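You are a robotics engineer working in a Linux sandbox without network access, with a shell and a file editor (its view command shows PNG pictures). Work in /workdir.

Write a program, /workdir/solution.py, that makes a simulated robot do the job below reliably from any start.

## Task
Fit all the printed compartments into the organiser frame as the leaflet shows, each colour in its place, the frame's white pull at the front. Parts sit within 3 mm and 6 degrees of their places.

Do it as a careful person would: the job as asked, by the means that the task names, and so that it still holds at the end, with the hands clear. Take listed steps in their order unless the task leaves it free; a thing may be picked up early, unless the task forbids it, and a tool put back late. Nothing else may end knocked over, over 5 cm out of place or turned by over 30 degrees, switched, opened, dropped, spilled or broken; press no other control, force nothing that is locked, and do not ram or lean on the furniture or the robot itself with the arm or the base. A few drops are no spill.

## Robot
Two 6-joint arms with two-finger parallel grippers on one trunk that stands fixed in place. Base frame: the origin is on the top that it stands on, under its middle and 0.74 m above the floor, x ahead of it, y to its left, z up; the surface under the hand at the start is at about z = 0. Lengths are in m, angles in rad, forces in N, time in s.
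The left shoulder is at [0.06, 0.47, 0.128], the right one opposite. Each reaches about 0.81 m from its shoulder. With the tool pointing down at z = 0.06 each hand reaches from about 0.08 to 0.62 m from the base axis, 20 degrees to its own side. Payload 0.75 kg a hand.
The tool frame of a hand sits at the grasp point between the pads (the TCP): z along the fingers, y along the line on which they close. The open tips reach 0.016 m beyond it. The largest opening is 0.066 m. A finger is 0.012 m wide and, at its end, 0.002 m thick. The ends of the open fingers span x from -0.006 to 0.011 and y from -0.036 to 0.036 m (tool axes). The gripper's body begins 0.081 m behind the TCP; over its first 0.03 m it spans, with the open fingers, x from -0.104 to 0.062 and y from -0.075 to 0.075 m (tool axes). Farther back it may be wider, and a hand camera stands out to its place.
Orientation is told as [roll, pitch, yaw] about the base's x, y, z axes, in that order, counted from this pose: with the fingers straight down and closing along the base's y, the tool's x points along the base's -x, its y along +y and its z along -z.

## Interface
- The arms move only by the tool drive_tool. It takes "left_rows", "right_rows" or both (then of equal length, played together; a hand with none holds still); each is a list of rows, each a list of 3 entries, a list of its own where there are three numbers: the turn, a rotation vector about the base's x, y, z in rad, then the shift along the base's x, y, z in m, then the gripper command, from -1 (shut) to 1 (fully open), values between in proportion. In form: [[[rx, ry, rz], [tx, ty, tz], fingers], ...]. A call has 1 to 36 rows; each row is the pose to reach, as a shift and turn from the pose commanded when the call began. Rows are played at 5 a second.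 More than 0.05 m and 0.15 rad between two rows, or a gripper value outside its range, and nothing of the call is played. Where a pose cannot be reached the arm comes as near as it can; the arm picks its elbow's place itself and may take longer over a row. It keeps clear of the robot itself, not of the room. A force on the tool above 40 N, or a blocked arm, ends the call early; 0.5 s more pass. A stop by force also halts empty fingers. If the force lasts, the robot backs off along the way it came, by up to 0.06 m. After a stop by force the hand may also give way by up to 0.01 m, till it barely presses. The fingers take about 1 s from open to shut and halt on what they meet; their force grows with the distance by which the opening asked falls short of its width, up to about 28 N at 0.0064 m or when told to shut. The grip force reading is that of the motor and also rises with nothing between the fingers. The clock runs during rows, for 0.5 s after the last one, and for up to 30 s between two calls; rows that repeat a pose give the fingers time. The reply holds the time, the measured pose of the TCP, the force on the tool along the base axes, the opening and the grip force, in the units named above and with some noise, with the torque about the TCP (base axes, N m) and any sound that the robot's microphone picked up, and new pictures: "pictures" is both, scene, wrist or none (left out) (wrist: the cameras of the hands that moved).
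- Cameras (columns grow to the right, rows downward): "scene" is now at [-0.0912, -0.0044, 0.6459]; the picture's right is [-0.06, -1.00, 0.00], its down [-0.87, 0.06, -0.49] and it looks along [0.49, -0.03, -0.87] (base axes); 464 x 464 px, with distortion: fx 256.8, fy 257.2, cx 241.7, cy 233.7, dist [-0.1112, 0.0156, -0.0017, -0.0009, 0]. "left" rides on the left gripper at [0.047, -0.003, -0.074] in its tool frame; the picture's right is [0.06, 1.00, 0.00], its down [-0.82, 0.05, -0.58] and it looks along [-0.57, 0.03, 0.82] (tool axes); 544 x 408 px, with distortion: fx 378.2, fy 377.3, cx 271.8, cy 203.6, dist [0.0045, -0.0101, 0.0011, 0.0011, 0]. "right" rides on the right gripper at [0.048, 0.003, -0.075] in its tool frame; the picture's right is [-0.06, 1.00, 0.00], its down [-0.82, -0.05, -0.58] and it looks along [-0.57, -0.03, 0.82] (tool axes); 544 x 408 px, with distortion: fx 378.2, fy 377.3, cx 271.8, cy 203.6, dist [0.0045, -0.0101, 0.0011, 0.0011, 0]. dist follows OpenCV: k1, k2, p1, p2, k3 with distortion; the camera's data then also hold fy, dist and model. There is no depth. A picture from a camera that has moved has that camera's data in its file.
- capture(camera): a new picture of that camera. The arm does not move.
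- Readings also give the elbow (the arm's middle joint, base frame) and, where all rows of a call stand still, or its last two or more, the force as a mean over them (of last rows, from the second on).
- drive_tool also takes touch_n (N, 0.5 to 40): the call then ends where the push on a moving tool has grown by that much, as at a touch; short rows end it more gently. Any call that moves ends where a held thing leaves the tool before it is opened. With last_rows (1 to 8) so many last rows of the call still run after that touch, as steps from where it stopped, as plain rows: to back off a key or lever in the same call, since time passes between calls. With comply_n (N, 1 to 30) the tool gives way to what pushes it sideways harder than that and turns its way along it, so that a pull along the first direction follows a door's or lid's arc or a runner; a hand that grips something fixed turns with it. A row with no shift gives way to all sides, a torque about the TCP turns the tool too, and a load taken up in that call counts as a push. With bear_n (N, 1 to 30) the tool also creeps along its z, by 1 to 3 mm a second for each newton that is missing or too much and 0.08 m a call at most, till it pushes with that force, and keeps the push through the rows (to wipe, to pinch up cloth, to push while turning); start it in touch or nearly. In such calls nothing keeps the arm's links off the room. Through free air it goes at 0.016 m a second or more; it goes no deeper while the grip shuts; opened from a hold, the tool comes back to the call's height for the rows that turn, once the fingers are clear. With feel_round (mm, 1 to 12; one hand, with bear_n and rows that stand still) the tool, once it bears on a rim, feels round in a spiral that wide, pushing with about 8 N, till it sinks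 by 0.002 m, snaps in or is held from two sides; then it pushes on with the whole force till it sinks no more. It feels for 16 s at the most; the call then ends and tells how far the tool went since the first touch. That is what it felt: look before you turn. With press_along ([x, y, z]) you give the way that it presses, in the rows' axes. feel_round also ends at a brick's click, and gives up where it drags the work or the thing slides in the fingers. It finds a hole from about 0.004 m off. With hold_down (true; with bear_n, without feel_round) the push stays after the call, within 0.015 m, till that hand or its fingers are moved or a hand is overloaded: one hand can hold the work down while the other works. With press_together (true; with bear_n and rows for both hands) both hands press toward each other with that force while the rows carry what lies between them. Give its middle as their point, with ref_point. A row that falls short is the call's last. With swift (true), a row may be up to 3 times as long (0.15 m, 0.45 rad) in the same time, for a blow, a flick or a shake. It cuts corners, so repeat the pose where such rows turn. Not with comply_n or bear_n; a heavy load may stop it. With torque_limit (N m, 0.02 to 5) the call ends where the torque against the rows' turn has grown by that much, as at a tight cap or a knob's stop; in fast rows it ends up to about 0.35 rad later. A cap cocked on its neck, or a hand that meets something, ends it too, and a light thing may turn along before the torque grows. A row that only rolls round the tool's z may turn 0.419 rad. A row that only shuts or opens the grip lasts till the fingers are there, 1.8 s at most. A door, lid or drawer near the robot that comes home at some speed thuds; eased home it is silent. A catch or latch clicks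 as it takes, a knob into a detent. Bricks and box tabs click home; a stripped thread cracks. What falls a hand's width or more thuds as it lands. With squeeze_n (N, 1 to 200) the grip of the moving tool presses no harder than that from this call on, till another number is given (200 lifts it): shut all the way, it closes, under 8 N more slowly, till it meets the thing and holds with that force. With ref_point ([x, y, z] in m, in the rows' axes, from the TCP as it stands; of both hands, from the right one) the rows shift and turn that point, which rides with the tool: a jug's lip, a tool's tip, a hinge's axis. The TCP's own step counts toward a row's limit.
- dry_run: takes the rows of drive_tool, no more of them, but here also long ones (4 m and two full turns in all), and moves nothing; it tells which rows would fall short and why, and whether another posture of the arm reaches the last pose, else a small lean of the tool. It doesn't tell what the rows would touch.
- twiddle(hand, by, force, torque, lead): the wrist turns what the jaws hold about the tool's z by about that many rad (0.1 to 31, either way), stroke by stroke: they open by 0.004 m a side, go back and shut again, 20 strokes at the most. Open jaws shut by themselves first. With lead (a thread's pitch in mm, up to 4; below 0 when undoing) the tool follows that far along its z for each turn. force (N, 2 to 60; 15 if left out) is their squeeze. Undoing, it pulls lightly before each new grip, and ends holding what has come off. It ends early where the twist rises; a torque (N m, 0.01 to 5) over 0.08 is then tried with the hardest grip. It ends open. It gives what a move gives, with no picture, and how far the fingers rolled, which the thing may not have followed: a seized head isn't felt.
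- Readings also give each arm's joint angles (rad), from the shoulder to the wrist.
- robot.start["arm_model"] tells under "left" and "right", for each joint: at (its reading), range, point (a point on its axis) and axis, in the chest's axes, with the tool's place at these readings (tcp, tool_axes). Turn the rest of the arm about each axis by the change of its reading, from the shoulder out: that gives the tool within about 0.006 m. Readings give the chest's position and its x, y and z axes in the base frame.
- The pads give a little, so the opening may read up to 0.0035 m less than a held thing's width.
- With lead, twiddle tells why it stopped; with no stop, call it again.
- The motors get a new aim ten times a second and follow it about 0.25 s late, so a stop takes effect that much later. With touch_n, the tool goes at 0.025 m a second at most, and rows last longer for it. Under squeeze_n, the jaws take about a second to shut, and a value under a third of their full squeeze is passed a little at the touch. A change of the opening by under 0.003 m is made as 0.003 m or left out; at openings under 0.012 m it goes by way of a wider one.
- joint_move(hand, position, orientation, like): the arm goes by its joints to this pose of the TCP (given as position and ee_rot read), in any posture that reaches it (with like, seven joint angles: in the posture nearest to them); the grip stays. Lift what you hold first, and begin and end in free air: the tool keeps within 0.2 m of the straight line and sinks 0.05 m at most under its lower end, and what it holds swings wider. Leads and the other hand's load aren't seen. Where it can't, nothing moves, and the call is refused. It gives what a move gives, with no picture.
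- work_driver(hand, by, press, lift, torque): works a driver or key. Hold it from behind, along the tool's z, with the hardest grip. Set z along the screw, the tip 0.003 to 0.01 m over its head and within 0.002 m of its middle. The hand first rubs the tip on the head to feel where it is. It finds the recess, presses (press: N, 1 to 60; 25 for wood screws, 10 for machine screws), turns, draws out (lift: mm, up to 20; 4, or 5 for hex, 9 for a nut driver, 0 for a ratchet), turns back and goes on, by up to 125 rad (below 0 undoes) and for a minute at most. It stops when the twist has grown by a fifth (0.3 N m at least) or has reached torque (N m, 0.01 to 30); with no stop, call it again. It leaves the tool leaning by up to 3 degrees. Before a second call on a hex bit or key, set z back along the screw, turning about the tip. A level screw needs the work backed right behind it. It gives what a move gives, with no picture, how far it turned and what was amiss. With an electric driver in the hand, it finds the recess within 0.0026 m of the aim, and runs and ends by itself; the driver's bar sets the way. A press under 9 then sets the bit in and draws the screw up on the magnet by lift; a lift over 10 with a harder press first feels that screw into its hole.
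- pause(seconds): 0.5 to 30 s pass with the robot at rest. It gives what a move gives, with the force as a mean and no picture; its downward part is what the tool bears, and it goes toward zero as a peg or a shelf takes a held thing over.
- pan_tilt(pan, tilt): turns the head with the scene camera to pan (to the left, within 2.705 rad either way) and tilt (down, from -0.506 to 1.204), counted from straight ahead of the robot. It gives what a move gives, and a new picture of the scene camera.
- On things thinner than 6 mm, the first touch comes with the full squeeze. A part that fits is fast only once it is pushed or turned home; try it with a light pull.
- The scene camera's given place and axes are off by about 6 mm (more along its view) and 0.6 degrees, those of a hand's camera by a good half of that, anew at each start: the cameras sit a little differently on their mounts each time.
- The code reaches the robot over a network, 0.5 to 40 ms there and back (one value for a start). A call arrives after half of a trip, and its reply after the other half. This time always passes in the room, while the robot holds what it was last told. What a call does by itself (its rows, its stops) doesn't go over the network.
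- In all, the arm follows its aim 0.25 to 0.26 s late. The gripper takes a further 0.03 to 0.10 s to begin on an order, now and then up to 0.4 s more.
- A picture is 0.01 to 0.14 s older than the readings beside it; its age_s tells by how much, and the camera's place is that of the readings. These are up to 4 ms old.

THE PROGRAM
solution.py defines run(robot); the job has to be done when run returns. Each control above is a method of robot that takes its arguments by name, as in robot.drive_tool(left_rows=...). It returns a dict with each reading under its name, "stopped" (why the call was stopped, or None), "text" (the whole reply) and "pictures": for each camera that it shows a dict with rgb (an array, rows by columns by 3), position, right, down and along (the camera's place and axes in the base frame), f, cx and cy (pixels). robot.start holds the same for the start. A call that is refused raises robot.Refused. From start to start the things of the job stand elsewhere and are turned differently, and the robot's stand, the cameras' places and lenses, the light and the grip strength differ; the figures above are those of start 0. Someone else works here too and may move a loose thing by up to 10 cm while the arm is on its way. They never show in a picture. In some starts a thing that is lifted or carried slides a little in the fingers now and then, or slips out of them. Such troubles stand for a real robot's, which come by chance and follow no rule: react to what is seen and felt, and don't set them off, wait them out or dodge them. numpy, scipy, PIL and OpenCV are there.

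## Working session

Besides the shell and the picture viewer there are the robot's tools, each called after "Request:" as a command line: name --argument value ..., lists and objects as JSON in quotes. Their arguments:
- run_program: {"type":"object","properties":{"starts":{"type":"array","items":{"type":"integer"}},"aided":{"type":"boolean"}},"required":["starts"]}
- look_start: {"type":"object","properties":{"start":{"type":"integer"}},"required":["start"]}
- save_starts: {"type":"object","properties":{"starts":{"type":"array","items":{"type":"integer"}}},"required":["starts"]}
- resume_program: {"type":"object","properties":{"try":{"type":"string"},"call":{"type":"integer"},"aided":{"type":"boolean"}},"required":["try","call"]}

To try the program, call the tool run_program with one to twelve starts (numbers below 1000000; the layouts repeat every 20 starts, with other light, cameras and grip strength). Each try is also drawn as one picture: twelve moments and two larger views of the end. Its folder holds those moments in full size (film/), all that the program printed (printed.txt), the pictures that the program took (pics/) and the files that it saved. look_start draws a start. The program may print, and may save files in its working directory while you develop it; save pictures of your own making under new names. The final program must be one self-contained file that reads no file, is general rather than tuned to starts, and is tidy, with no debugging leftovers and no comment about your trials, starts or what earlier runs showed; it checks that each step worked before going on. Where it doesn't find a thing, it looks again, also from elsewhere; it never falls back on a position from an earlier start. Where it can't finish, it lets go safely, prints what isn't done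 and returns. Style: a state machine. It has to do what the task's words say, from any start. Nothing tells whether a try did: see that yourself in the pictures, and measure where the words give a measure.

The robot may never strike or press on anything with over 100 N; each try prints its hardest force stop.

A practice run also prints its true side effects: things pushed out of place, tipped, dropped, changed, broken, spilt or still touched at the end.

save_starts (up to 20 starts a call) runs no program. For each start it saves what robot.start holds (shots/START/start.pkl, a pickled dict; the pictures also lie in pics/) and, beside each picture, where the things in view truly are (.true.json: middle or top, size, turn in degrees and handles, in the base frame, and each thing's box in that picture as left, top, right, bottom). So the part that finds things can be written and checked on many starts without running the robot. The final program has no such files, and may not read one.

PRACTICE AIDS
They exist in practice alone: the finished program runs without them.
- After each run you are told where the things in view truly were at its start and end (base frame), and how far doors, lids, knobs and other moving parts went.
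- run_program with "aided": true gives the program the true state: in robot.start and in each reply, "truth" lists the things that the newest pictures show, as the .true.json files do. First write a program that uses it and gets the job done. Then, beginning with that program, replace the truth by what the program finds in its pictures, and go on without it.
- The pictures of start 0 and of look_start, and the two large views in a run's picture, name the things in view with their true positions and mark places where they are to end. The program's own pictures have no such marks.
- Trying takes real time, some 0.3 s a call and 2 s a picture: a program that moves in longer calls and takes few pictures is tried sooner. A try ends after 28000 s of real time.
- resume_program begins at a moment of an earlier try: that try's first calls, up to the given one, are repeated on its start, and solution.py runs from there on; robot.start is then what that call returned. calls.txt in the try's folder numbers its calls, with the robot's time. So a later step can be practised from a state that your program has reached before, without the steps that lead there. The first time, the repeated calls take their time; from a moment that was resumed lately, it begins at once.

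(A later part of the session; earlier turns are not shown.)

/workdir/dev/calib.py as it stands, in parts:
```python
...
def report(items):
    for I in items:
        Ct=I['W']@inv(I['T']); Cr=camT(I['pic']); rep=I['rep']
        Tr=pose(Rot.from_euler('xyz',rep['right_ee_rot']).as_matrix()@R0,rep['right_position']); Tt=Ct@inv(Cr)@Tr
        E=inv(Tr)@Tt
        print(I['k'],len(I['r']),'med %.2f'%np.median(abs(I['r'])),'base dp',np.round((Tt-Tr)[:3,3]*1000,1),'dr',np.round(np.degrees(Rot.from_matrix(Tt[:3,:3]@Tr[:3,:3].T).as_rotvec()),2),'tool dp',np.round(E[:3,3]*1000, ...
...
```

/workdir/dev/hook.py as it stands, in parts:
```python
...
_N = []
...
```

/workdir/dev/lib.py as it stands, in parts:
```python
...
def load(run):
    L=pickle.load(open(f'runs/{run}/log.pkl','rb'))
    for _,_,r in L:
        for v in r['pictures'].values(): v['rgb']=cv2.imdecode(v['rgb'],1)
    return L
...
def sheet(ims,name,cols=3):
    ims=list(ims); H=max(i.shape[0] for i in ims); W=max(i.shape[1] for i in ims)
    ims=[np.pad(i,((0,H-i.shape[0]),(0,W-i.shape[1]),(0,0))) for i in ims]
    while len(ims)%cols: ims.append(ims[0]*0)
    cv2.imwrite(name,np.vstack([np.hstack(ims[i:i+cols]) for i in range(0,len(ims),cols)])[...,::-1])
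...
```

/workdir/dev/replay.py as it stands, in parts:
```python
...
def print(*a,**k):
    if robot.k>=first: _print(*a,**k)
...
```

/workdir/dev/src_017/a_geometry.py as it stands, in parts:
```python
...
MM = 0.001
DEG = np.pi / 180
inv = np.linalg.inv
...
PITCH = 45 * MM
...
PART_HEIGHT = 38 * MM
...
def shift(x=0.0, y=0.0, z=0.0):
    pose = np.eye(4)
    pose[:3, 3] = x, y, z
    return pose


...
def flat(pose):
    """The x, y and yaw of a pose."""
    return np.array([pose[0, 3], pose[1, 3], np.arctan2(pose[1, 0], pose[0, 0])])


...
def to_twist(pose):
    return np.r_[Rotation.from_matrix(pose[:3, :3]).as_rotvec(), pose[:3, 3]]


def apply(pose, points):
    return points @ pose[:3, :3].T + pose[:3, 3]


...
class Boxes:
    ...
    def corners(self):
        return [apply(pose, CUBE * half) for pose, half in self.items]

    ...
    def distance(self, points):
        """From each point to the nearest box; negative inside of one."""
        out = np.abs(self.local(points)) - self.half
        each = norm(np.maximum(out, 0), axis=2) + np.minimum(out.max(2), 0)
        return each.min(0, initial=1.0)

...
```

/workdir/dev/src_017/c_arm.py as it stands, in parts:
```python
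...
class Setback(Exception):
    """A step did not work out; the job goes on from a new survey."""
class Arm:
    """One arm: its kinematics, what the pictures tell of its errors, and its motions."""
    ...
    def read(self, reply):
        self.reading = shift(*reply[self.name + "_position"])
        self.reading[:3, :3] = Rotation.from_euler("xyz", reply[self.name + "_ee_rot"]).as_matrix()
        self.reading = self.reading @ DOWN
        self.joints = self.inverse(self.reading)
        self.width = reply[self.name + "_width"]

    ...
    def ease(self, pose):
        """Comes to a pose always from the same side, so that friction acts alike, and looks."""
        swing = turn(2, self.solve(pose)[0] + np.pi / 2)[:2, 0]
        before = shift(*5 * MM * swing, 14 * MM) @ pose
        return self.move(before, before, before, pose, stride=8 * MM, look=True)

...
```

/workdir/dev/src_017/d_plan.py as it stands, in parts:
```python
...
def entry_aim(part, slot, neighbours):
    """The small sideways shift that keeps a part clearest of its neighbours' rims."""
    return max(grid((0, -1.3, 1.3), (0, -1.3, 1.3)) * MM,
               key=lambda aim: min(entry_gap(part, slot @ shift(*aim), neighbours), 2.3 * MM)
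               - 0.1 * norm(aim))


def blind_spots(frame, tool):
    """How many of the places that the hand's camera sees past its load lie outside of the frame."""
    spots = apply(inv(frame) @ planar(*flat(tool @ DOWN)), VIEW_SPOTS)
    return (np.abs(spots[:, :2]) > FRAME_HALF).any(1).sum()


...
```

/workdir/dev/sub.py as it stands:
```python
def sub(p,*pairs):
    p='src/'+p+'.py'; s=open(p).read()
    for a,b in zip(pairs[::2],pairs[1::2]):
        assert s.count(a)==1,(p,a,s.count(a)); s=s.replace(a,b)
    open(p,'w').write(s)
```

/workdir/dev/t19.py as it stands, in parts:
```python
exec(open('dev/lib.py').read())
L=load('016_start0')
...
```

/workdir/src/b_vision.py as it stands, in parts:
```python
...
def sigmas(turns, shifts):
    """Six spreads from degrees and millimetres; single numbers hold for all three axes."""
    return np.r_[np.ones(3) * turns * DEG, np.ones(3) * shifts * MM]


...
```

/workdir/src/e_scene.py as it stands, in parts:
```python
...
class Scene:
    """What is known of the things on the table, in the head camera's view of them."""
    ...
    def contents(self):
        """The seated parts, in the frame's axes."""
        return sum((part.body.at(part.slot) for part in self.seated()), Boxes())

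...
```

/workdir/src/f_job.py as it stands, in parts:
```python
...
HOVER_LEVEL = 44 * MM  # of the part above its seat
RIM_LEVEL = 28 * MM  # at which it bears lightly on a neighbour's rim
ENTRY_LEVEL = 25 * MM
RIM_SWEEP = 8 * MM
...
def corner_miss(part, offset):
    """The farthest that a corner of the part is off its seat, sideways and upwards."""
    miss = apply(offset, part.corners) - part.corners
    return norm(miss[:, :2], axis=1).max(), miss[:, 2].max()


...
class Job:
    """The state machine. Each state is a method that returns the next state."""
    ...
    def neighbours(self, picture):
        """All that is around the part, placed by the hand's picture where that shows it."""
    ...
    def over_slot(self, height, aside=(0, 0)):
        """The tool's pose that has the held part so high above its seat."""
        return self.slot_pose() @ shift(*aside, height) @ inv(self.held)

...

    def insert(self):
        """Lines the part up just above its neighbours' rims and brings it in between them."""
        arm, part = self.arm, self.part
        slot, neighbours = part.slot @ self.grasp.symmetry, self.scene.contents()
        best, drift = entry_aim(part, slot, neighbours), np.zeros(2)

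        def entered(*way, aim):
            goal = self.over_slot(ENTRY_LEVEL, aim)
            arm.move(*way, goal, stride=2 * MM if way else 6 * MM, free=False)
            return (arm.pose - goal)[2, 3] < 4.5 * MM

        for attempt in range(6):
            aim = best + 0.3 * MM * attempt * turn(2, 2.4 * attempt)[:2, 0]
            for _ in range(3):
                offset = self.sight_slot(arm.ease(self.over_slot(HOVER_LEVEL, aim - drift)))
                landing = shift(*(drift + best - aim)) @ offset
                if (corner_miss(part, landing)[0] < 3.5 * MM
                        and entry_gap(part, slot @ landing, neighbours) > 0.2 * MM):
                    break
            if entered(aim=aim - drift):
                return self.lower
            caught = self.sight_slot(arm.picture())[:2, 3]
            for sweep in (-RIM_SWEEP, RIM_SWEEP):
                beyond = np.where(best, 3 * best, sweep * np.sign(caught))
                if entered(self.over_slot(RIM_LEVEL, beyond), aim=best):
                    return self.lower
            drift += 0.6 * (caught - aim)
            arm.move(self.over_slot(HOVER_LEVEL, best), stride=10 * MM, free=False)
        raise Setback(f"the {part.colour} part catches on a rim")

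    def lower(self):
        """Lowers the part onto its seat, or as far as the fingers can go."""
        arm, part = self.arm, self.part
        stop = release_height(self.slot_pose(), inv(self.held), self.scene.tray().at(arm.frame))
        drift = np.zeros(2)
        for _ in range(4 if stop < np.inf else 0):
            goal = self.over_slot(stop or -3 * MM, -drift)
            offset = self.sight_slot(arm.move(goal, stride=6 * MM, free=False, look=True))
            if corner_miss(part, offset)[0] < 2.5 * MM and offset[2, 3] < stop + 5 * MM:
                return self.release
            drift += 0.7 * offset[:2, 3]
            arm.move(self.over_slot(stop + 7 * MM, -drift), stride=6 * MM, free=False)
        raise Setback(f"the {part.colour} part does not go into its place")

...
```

View /workdir/dev/a.png

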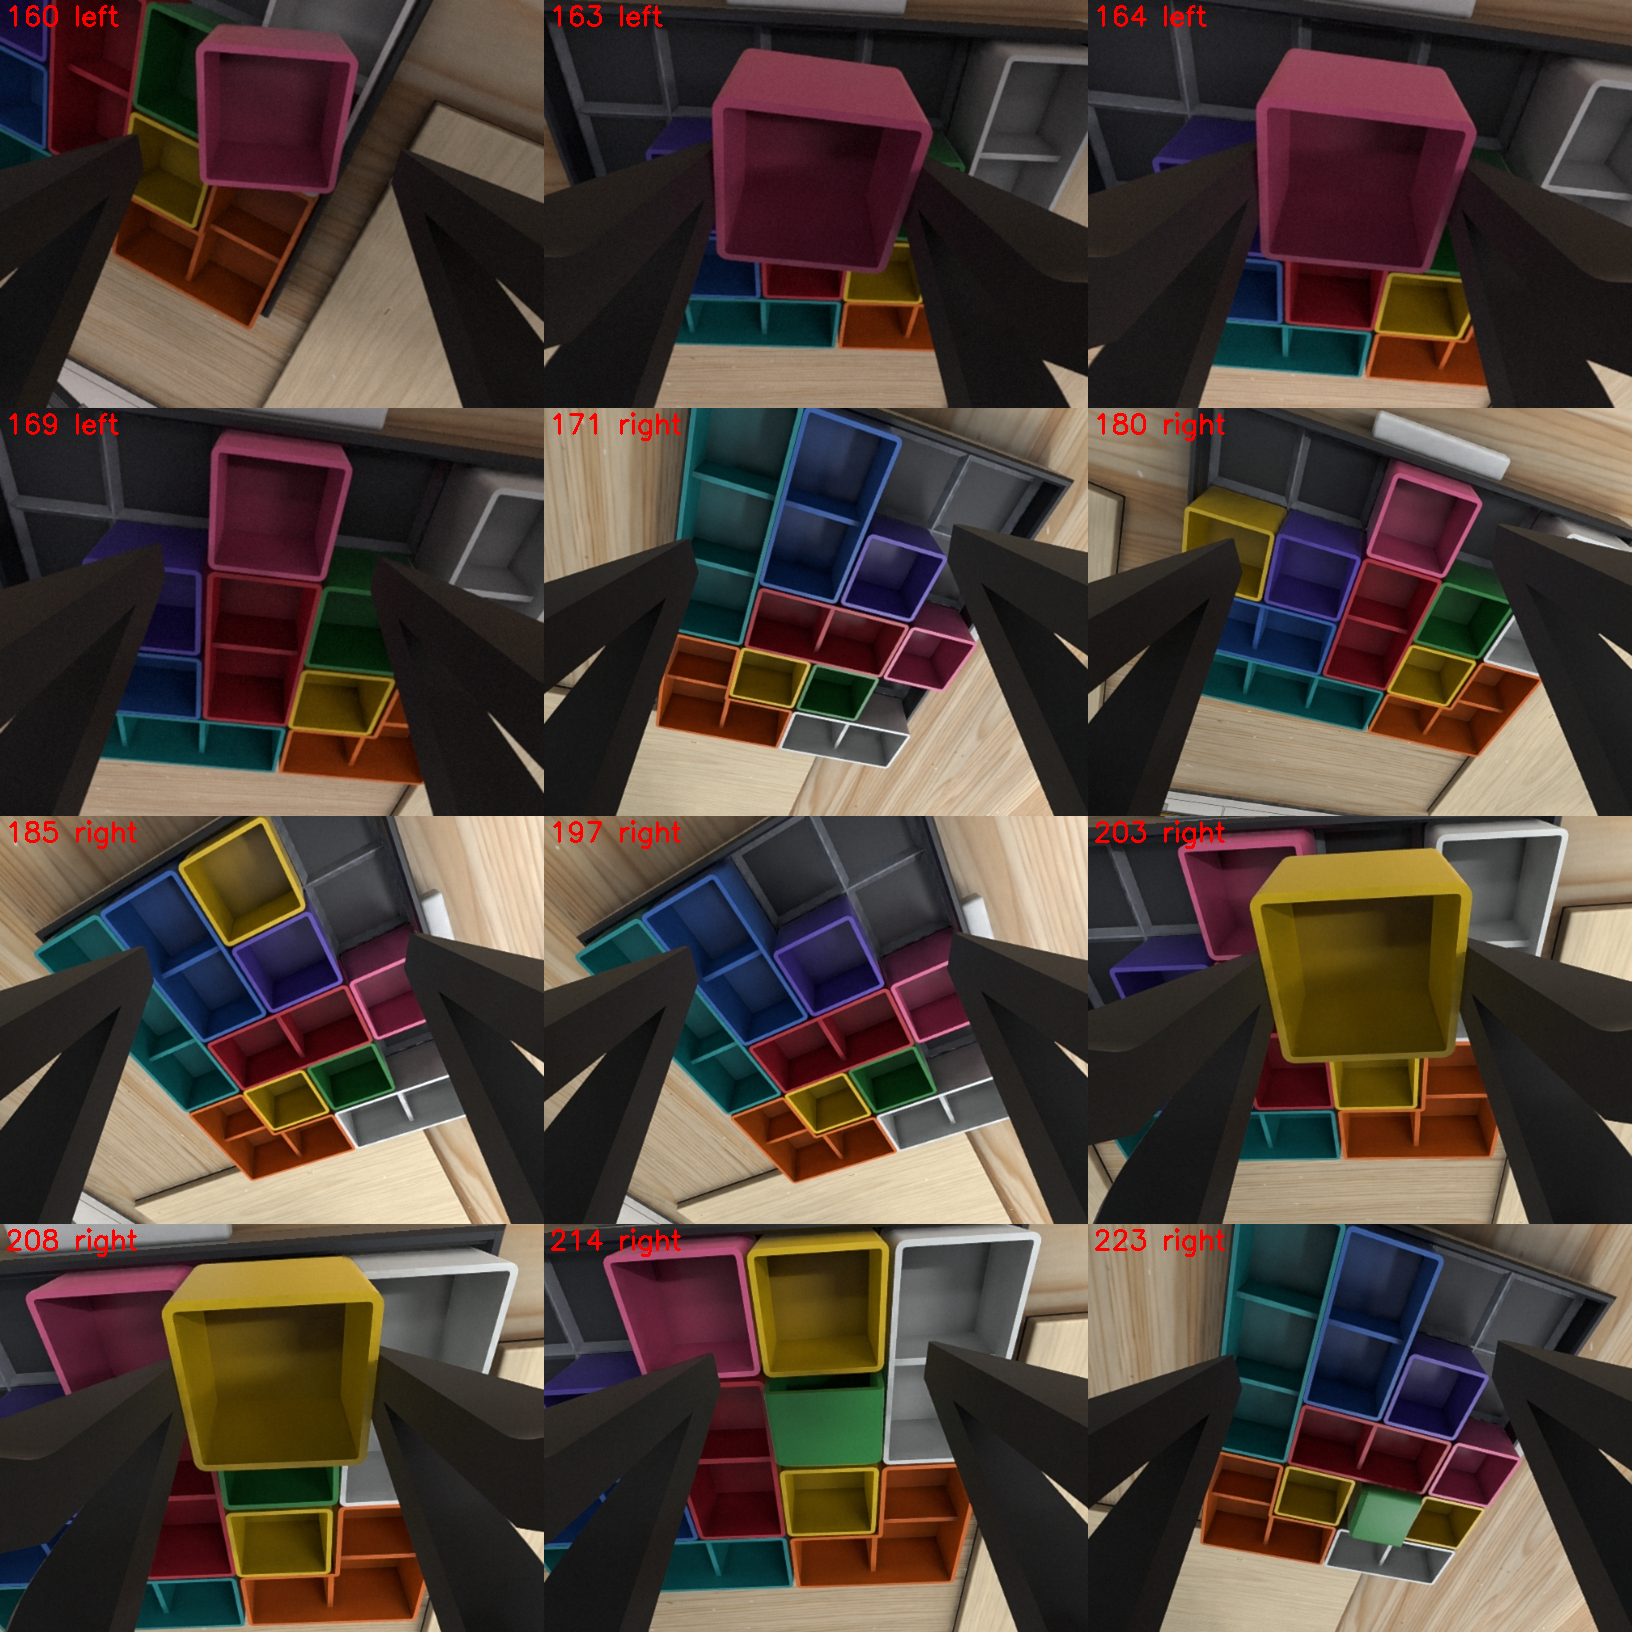

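```bash
cd /workdir && python - <<'EOF'
exec(open('dev/lib.py').read())
L=load('018_start47')
ims=[]
for k in (206,208,210,212,214,222,223,228,235):
    for c,v in L[k][2]['pictures'].items():
        im=v['rgb'].copy()
        if c=='scene': im=cv2.resize(im[200:353,170:374],(544,408),interpolation=cv2.INTER_CUBIC)
        cv2.putText(im,f'{k} {c}',(5,25),0,.9,(255,0,0),2); ims.append(im)
sheet(ims,'dev/a.png',3)
for k in range(205,222):
    n,kw,r=L[k]
    print(k,n,'%.1f'%r['time'],np.array(r['right_position'])*1000,r['right_contact_force'],len(kw.get('right_rows',[])),r['stopped'],[l for l in r['text'].split('\n') if 'sound' in l.lower() or 'thud' in l.lower()])
EOF
```

```text
205 drive_tool 549.8 [220.8  -6.1  94. ] [-1.9, -4.6, 1.6] 7 None []
206 drive_tool 552.1 [220.6  -5.7  94.9] [1.4, 3.8, 3.2] 8 None []
207 drive_tool 553.8 [216.   -3.5  83.5] [1.3, 6.9, 15.0] 5 None []Traceback (most recent call last):
  File "<stdin>", line 12, in <module>
KeyError: 'time'
```

View /workdir/dev/a.png

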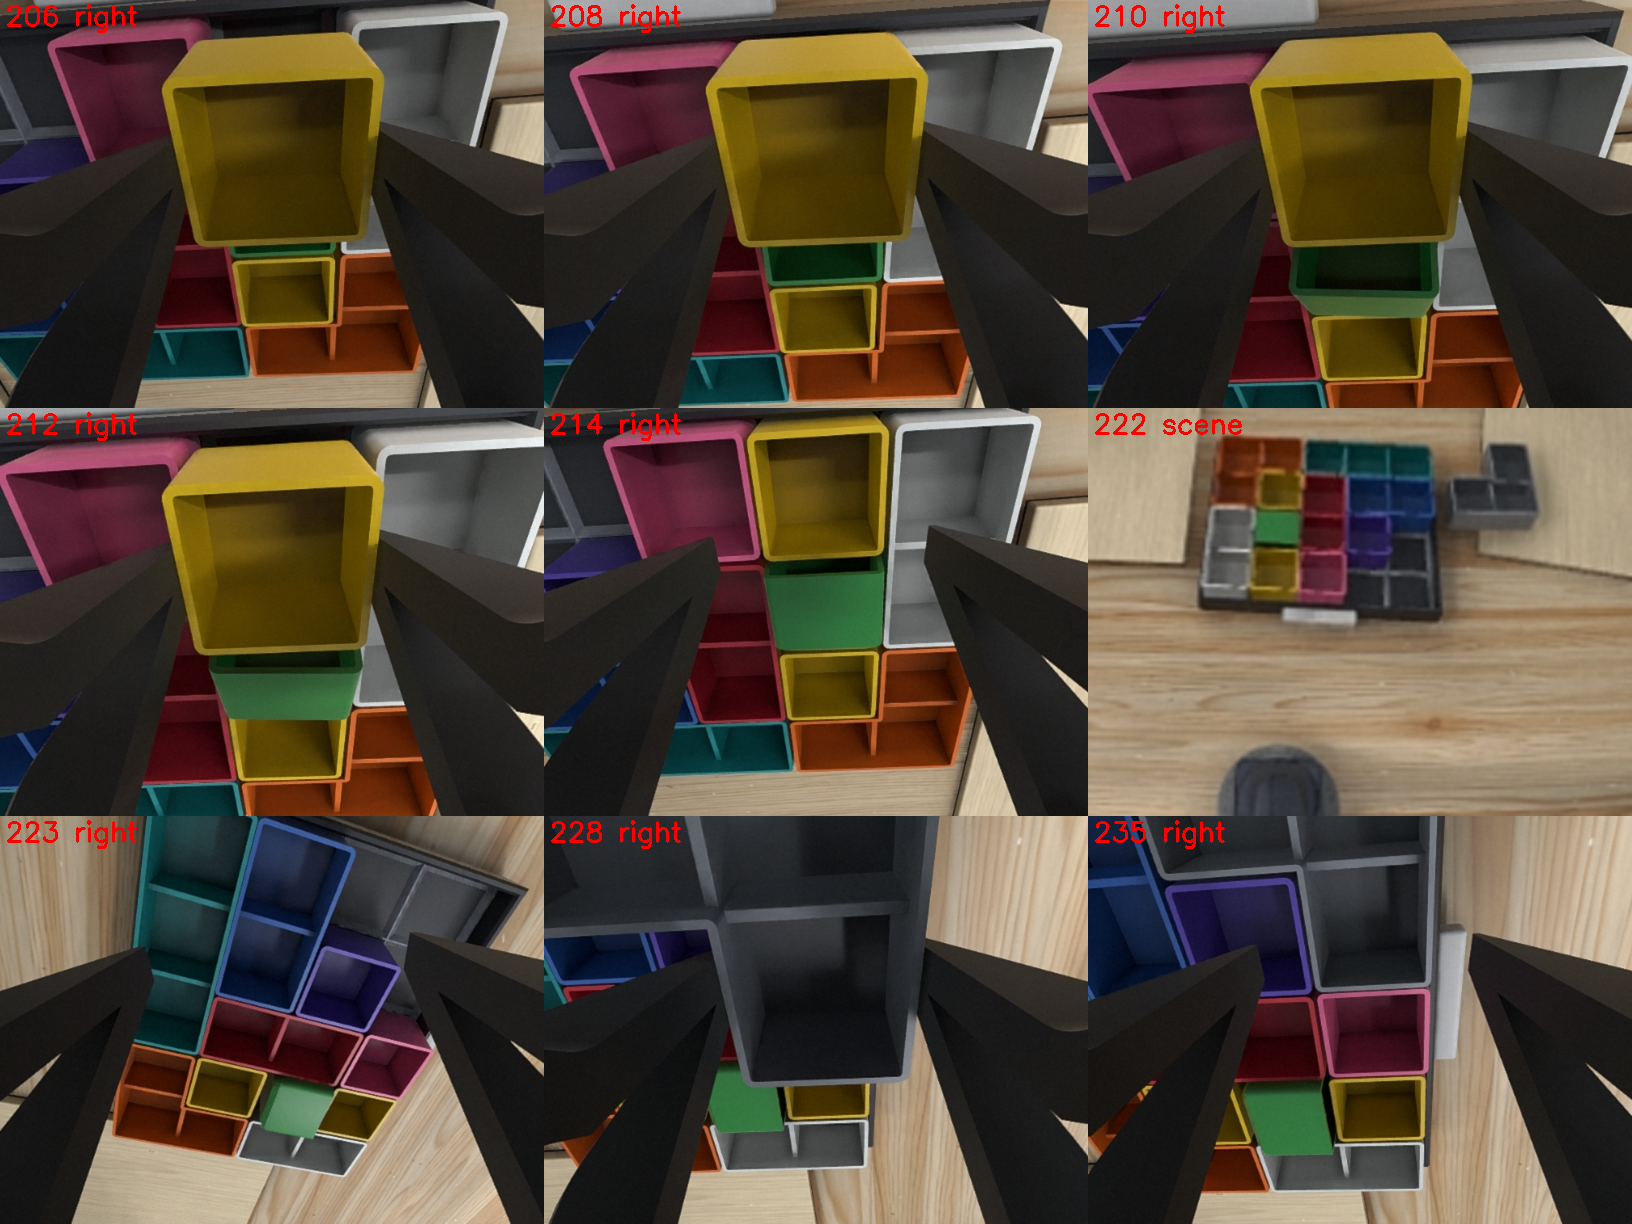

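```bash
cd /workdir && cat dev/hook_off.py; cat > dev/hook_q.py <<'EOF'
_ss = Job.sight_slot
def sight_slot(self, picture):
    o = _ss(self, picture)
    s = self.grasp.symmetry
    print("      OFFSET frame axes", to_twist(s@o@inv(s))/sigmas(1,1), "frame", flat(self.arm.frame)/(MM,MM,DEG), "z %.1f" % (self.arm.frame[2,3]/MM))
    return o
Job.sight_slot = sight_slot
EOF
HOOK="hook_drop hook_q" timeout 570 python dev/replay.py 018_start47 214 206,208,210,212 203 2>&1 | grep -v "search" | cut -c1-150 | head -190
```

```text
_ss=Job.sight_slot
def sight_slot(self,p):
    o=_ss(self,p); print(f'      [{len(self.robot.log)-1}] OFFSET',to_twist(o)/sigmas(1,1),'yaw of slot %.0f tool %.0f'%(flat(self.slot_pose())[2]/DEG,flat(self.arm.pose@DOWN)[2]/DEG)); return o
Job.sight_slot=sight_slot
[203] travel r at [226.  -1. 115.] err [-0.9  0.2  0.1 -1.2 -1.4 -6.9] w42.6
   [203] fit fit_part n132 sup 0.95 cnt 61 [ 0.2  0.   0.1  0.4 -0.1 -0.5] spread 0.46 0.09
   [203] fit sight_frame n4112 sup 0.62 cnt 307 [-0.3 -0.1 -0.3  0.   0.1 -0.3] spread 0.06 0.12
      OFFSET frame axes [-0.3 -0.8  0.3  2.3 -1.6 65.9] frame [288.8 -49.6 -94.2] z 0.8
[204] ease r at [229.   1.  94.] err [ 0.3 -0.2  0.1  2.1  0.8  0.7] w42.6
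   [204] fit fit_part n132 sup 0.95 cnt 61 [ 0.1  0.   0.   0.  -0.   0. ] spread 0.45 0.09
   [204] fit sight_frame n4112 sup 0.58 cnt 282 [-0.1 -0.  -0.2  0.   0.1 -0. ] spread 0.06 0.10
      OFFSET frame axes [ 0.1  0.3  0.3 -1.1  2.1 44.7] frame [288.6 -49.6 -94.4] z 0.8
[205] ease r at [228.  -0.  92.] err [-0.4  0.1 -0.1  0.8 -0.9 -1.6] w42.6
   [205] fit fit_part n132 sup 0.92 cnt 59 [-0. -0. -0.  0. -0. -0.] spread 0.47 0.10
   [205] fit sight_frame n4112 sup 0.58 cnt 287 [ 0.   0.1 -0.1 -0.  -0.  -0.1] spread 0.06 0.09
      OFFSET frame axes [ 0.1 -0.3 -0.   1.   0.9 42.6] frame [288.4 -49.6 -94.5] z 0.5
[206] ease r at [228.   0.  92.] err [-0.2 -0.  -0.   0.6 -0.5 -0.5] w42.6
   [206] fit fit_part n132 sup 0.92 cnt 59 [-0.  0.  0.  0.  0. -0.] spread 0.47 0.10
   [206] fit sight_frame n4112 sup 0.58 cnt 289 [-0.1 -0.1  0.1 -0.1 -0.2  0.2] spread 0.06 0.10
      OFFSET frame axes [-0.1 -0.1 -0.1  0.2  0.6 43.4] frame [288.5 -49.7 -94.4] z 0.8
[207] entered r at [223.   3.  81.] err [ 0.6  0.  -0.1 -4.   2.1  7.1] w42.6
   [208] fit fit_part n132 sup 0.92 cnt 59 [-0.  0. -0.  0. -0. -0.] spread 0.47 0.10
   [208] fit sight_frame n4112 sup 0.59 cnt 286 [ 0.1 -0.   0.2 -0.7  0.8  0.6] spread 0.06 0.09
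      OFFSET frame axes [-0.1  0.5 -0.3 -1.4 -3.4 31.5] frame [288.1 -48.4 -94.1] z 1.3
[209] entered r at [220.   3.  78.] err [ 0.4  0.   0.3 -5.6  1.4  3.1] w42.6
[210] lower r at [222.   3.  67.] err [ 0.3 -0.2  0.2 -3.9  1.1  1.2] w42.6
   [210] fit fit_part n132 sup 0.92 cnt 59 [ 0.  -0.1 -0.  -0.   0.   0. ] spread 0.47 0.10
   [210] fit sight_frame n4112 sup 0.56 cnt 227 [ 0.4 -0.   0.2  0.1 -0.9 -0.1] spread 0.06 0.08
      OFFSET frame axes [ 0.3 -0.1 -0.  -1.7 -4.  17.3] frame [288.5 -48.5 -93.9] z 0.7
[211] lower r at [228.  -1.  72.] err [-0.1 -0.2  0.  -1.1 -0.5  0.1] w42.6
[212] lower r at [228.  -1.  67.] err [ 0.4 -0.1  0.1 -0.9 -0.4  2.2] w42.6
   [212] fit fit_part n132 sup 0.91 cnt 58 [-0.   0.1 -0.   0.  -0.  -0. ] spread 0.47 0.10
   [212] fit sight_frame n4112 sup 0.62 cnt 235 [ 0.  -0.2  0.1 -0.2 -0.4  0.1] spread 0.06 0.08
      OFFSET frame axes [-0.2  0.4  0.1  1.   1.9 18.1] frame [288.7 -48.6 -93.8] z 1.0
[214] release r at [228.  -1. 101.] err [-0.   0.1 -0.2  0.5  0.3  0.5] w53.6
   [214] fit fit_part n132 sup 0.93 cnt 70 [-0.  -0.2  0.2  1.5 -0.5 -1.3] spread 1.32 0.21
   [214] fit sight_frame n4112 sup 0.66 cnt 444 [ 0.   0.3 -0.1  0.8 -0.1  0.4] spread 0.04 0.08
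end
[array([ 0.1, -0.2,  0.1, -2.4,  0.3,  1.8]), array([ 0.2,  0.5, -0.3, -1.8, -2.2, -1.3])] [array([-7.8, -3.3], dtype=float32), array([-10.2,  -1. ], 
```

View /workdir/dev/a.png

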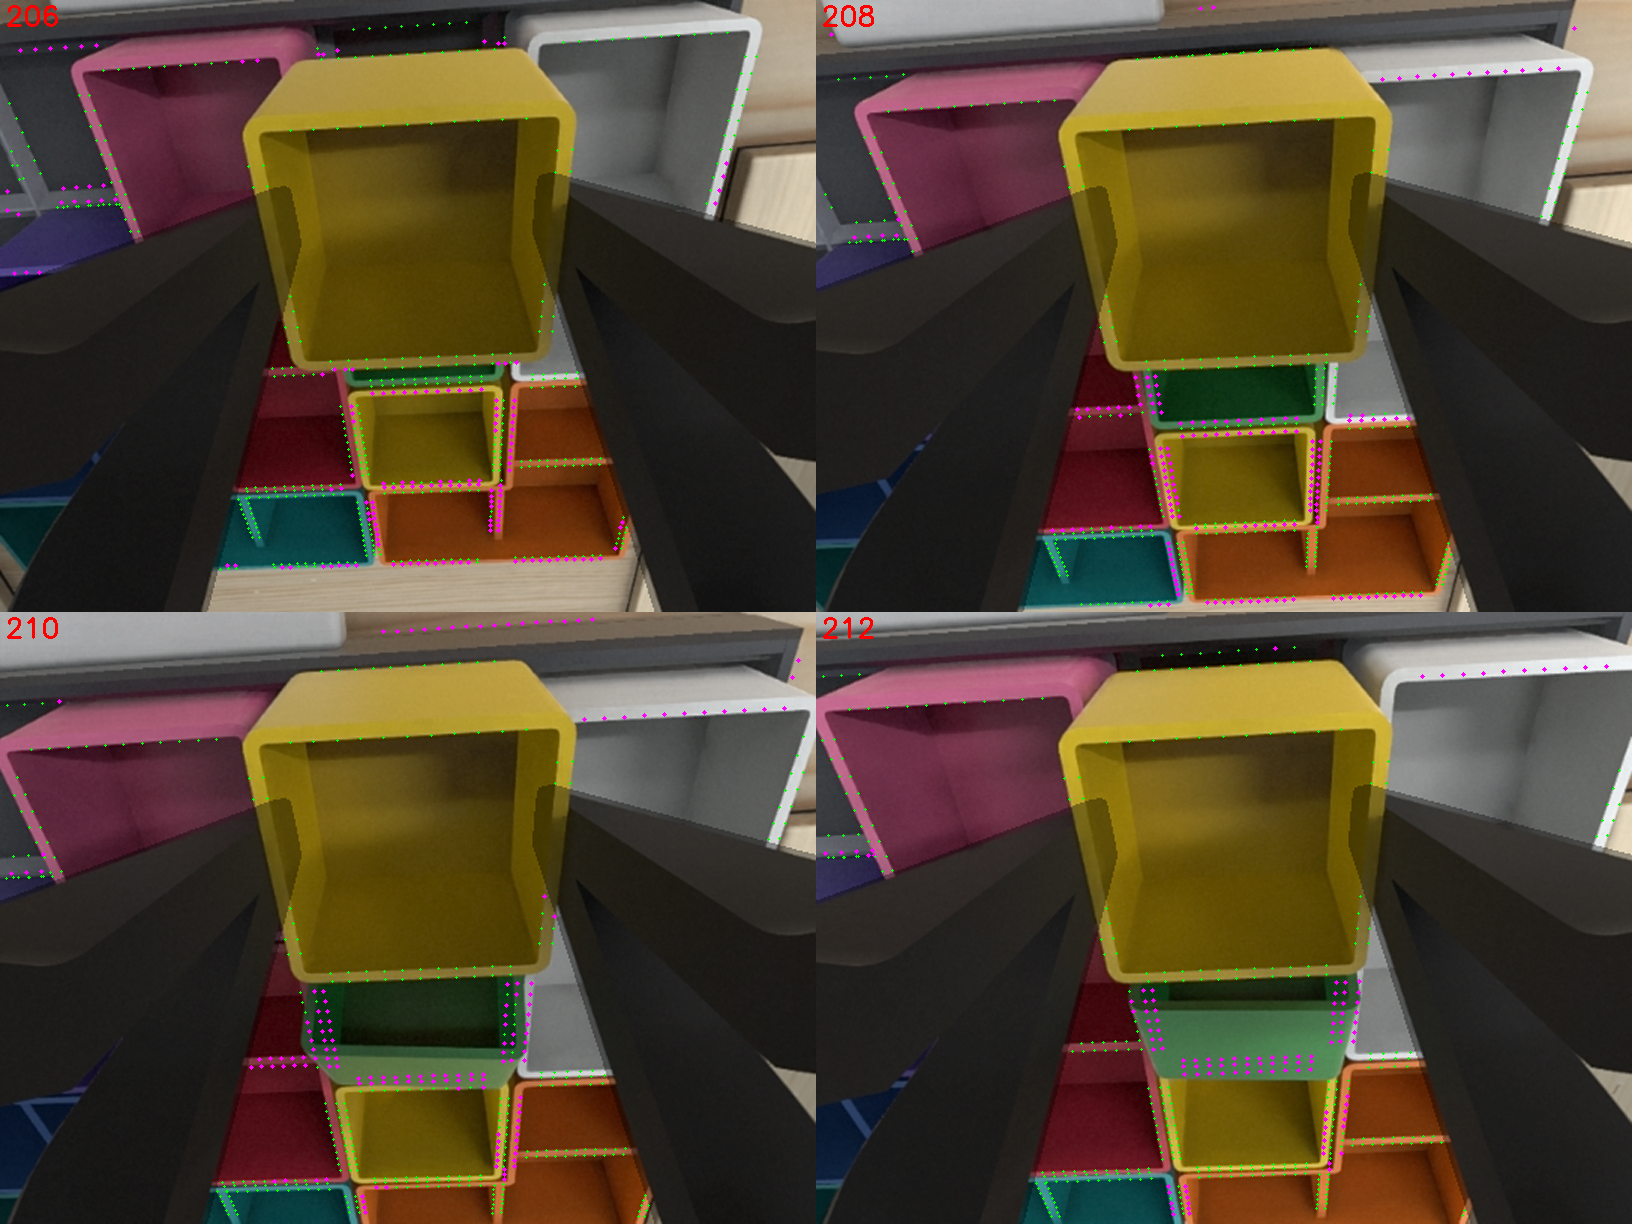

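```bash
cd /workdir && python - <<'EOF'
exec(open('dev/lib.py').read())
sc=Scene()
for p in sc.parts:
    print(p.colour, entry_aim(p,p.slot,sc.contents())*1000); p.seated=True
EOF
grep -n "entry_gap\|entry_aim\|RIM_\|ENTRY_LEVEL\|HOVER_LEVEL" src/*.py
```

```text
teal [0. 0.]
orange [-1.3  0. ]
blue [ 0.  -1.3]
red [-1.3 -1.3]
yellow [0. 0.]
purple [ 1.3 -1.3]
green [-1.3 -1.3]
white [-1.3 -1.3]
pink [ 0.  -1.3]
yellow [0. 0.]
grey [ 1.3 -1.3]
src/d_plan.py:104:def entry_gap(part, pose, neighbours):
src/d_plan.py:110:def entry_aim(part, slot, neighbours):
src/d_plan.py:113:               key=lambda aim: min(entry_gap(part, slot @ shift(*aim), neighbours), 2.3 * MM)
src/f_job.py:8:HOVER_LEVEL = 44 * MM  # of the part above its seat
src/f_job.py:9:RIM_LEVEL = 28 * MM  # at which it bears lightly on a neighbour's rim
src/f_job.py:10:ENTRY_LEVEL = 25 * MM
src/f_job.py:11:RIM_SWEEP = 8 * MM
src/f_job.py:428:        best, drift = entry_aim(part, slot, neighbours), np.zeros(2)
src/f_job.py:431:            goal = self.over_slot(ENTRY_LEVEL, aim)
src/f_job.py:438:                offset = self.sight_slot(arm.ease(self.over_slot(HOVER_LEVEL, aim - drift)))
src/f_job.py:441:                        and entry_gap(part, slot @ landing, neighbours) > 0.2 * MM):
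src/f_job.py:446:            for sweep in (-RIM_SWEEP, RIM_SWEEP):
src/f_job.py:448:                if entered(self.over_slot(RIM_LEVEL, beyond), aim=best):
src/f_job.py:451:            arm.move(self.over_slot(HOVER_LEVEL, best), stride=10 * MM, free=False)
```

```bash
cd /workdir && python - <<'EOF'
exec(open('dev/sub.py').read())
s=open('src/d_plan.py').read()
a=s.index('def entry_gap'); b=s.index('def blind_spots')
s=s[:a]+'''def hemmed_sides(part, slot, neighbours):
    """Whether a neighbour stands beside the slot: for its x and y, on the minus and plus side."""
    middles = apply(slot, np.insert(part.cells, 2, PART_HEIGHT / 2, 1))
    return np.array([[neighbours.distance(middles + side * PITCH * axis).min() < 0
                      for side in (-1, 1)] for axis in slot[:3, :2].T])


def lines_up(part, offset, hemmed):
    """Whether the part would pass its neighbours' rims, were it lowered from that offset."""
    lower_rim = part.corners[part.corners[:, 2] < MM]
    miss = (apply(offset, lower_rim) - lower_rim)[:, :2]
    opposite = hemmed[:, ::-1]
    room = np.where(hemmed, np.where(opposite, 0.8, -1.2), np.where(opposite, 6, 3.5)) * MM
    return (np.c_[-miss.min(0), miss.max(0)] < room).all()


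'''+s[b:]
open('src/d_plan.py','w').write(s)
s=open('src/f_job.py').read()
a=s.index('    def insert(self)'); b=s.index('    def lower(self)')
s=s[:a]+'''    def insert(self):
        """Lines the part up just above its neighbours' rims and brings it in between them.

        A neighbour tips when its rim is pressed, so the part keeps away from it where it can.
        """
        arm, part = self.arm, self.part
        hemmed = hemmed_sides(part, part.slot @ self.grasp.symmetry, self.scene.contents())
        tight, best, drift = hemmed.all(1), ENTRY_MARGIN * (hemmed @ (1, -1)), np.zeros(2)

        def entered(*way, aim):
            goal = self.over_slot(ENTRY_LEVEL, aim)
            arm.move(*way, goal, stride=2 * MM if way else 6 * MM, free=False)
            return (arm.pose - goal)[2, 3] < 4.5 * MM

        for attempt in range(6):
            aim = best + tight * 0.2 * MM * attempt * (-1) ** attempt
            for _ in range(4):
                offset = self.sight_slot(arm.ease(self.over_slot(HOVER_LEVEL, aim - drift)))
                if lines_up(part, shift(*drift + best - aim) @ offset, hemmed):
                    break
            if entered(aim=aim - drift):
                return self.lower
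            caught = self.sight_slot(arm.picture())[:2, 3]
            for sweep in (-RIM_SWEEP, RIM_SWEEP) if tight.any() else ():
                beyond = best + tight * sweep * np.sign(caught)
                if entered(self.over_slot(RIM_LEVEL, beyond), aim=best):
                    return self.lower
            drift += tight * np.clip(0.6 * (caught - aim), -MM, MM)
            arm.move(self.over_slot(HOVER_LEVEL, best), stride=10 * MM, free=False)
        raise Setback(f"the {part.colour} part catches on a rim")

'''+s[b:]
open('src/f_job.py','w').write(s)
sub('f_job','RIM_SWEEP = 8 * MM','ENTRY_MARGIN = 3 * MM\nRIM_SWEEP = 8 * MM',
'''        drift = np.zeros(2)
        for _ in range(4 if stop < np.inf else 0):
            goal = self.over_slot(stop or -3 * MM, -drift)
            offset = self.sight_slot(arm.move(goal, stride=6 * MM, free=False, look=True))
            if corner_miss(part, offset)[0] < 2.5 * MM and offset[2, 3] < stop + 5 * MM:
                return self.release
            drift += 0.7 * offset[:2, 3]
            arm.move(self.over_slot(stop + 7 * MM, -drift), stride=6 * MM, free=False)
''','''        drift = np.zeros(2)
        for _ in range(4 if stop < np.inf else 0):
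            above, goal = (self.over_slot(level, -drift) for level in (ENTRY_LEVEL, stop or -3 * MM))
            picture = arm.move(above, above, goal, stride=6 * MM, free=False, look=True)
            offset = self.sight_slot(picture)
            if corner_miss(part, offset)[0] < 2.5 * MM and offset[2, 3] < stop + 5 * MM:
                return self.release
            drift += 0.7 * offset[:2, 3]
''')
exec(open('dev/lib.py').read())
sc=Scene()
for p in sc.parts:
    h=hemmed_sides(p,p.slot,sc.contents()); print(p.colour, h.astype(int).tolist(), h@(1,-1), lines_up(p,shift(*3*MM*(h@(1,-1))),h), lines_up(p,shift(),h)); p.seated=True
EOF
cat > dev/hook_rep.py <<'EOF'

import sys
_ins = Job.insert
_mv = Arm.move
_T = []
def move(a, *p, **k):
    r = _mv(a, *p, **k)
    f = sys._getframe(1).f_code.co_name
    if f == "entered": _T.append(("s" if len(p) > 1 else "d") + ("+" if (a.pose - p[-1])[2, 3] < 4.5 * MM else "-"))
    if f == "ease": _T.append(".")
    return r
Arm.move = move
def insert(self):
    if self.part.colour != "yellow": return _ins(self)
    out = []
    for k in range(REPS):
        _T.clear(); k0 = len(self.robot.log)
        r = _ins(self)
        _N.pop()
        if k < REPS - 1:
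            self.arm.move(self.over_slot(50 * MM, (0, 0)), stride=8 * MM, free=False)
            self.sight_slot(self.arm.move(self.over_slot(72 * MM, (0.004 * (k % 5 - 2), 0.004 * (k % 2))), look=True))
        t = "".join(_T)
        out.append(str(len(t) - 2) if "-" not in t else f"{t}@{k0}")
    print(self.arm.name[0], *out)
    return r
Job.insert = insert
REPS = 10
EOF
dev/build.sh dev/hook_rep.py
```

```text
teal [[0, 0], [0, 0]] [0 0] True True
orange [[0, 1], [0, 0]] [-1  0] True False
blue [[0, 0], [0, 1]] [ 0 -1] True False
red [[0, 1], [0, 1]] [-1 -1] True False
yellow [[1, 1], [0, 1]] [ 0 -1] True False
purple [[1, 0], [0, 1]] [ 1 -1] True False
green [[0, 1], [0, 1]] [-1 -1] True False
white [[0, 1], [0, 1]] [-1 -1] True False
pink [[0, 0], [0, 1]] [ 0 -1] True False
yellow [[1, 1], [0, 1]] [ 0 -1] True False
grey [[1, 0], [0, 1]] [ 1 -1] True False
```

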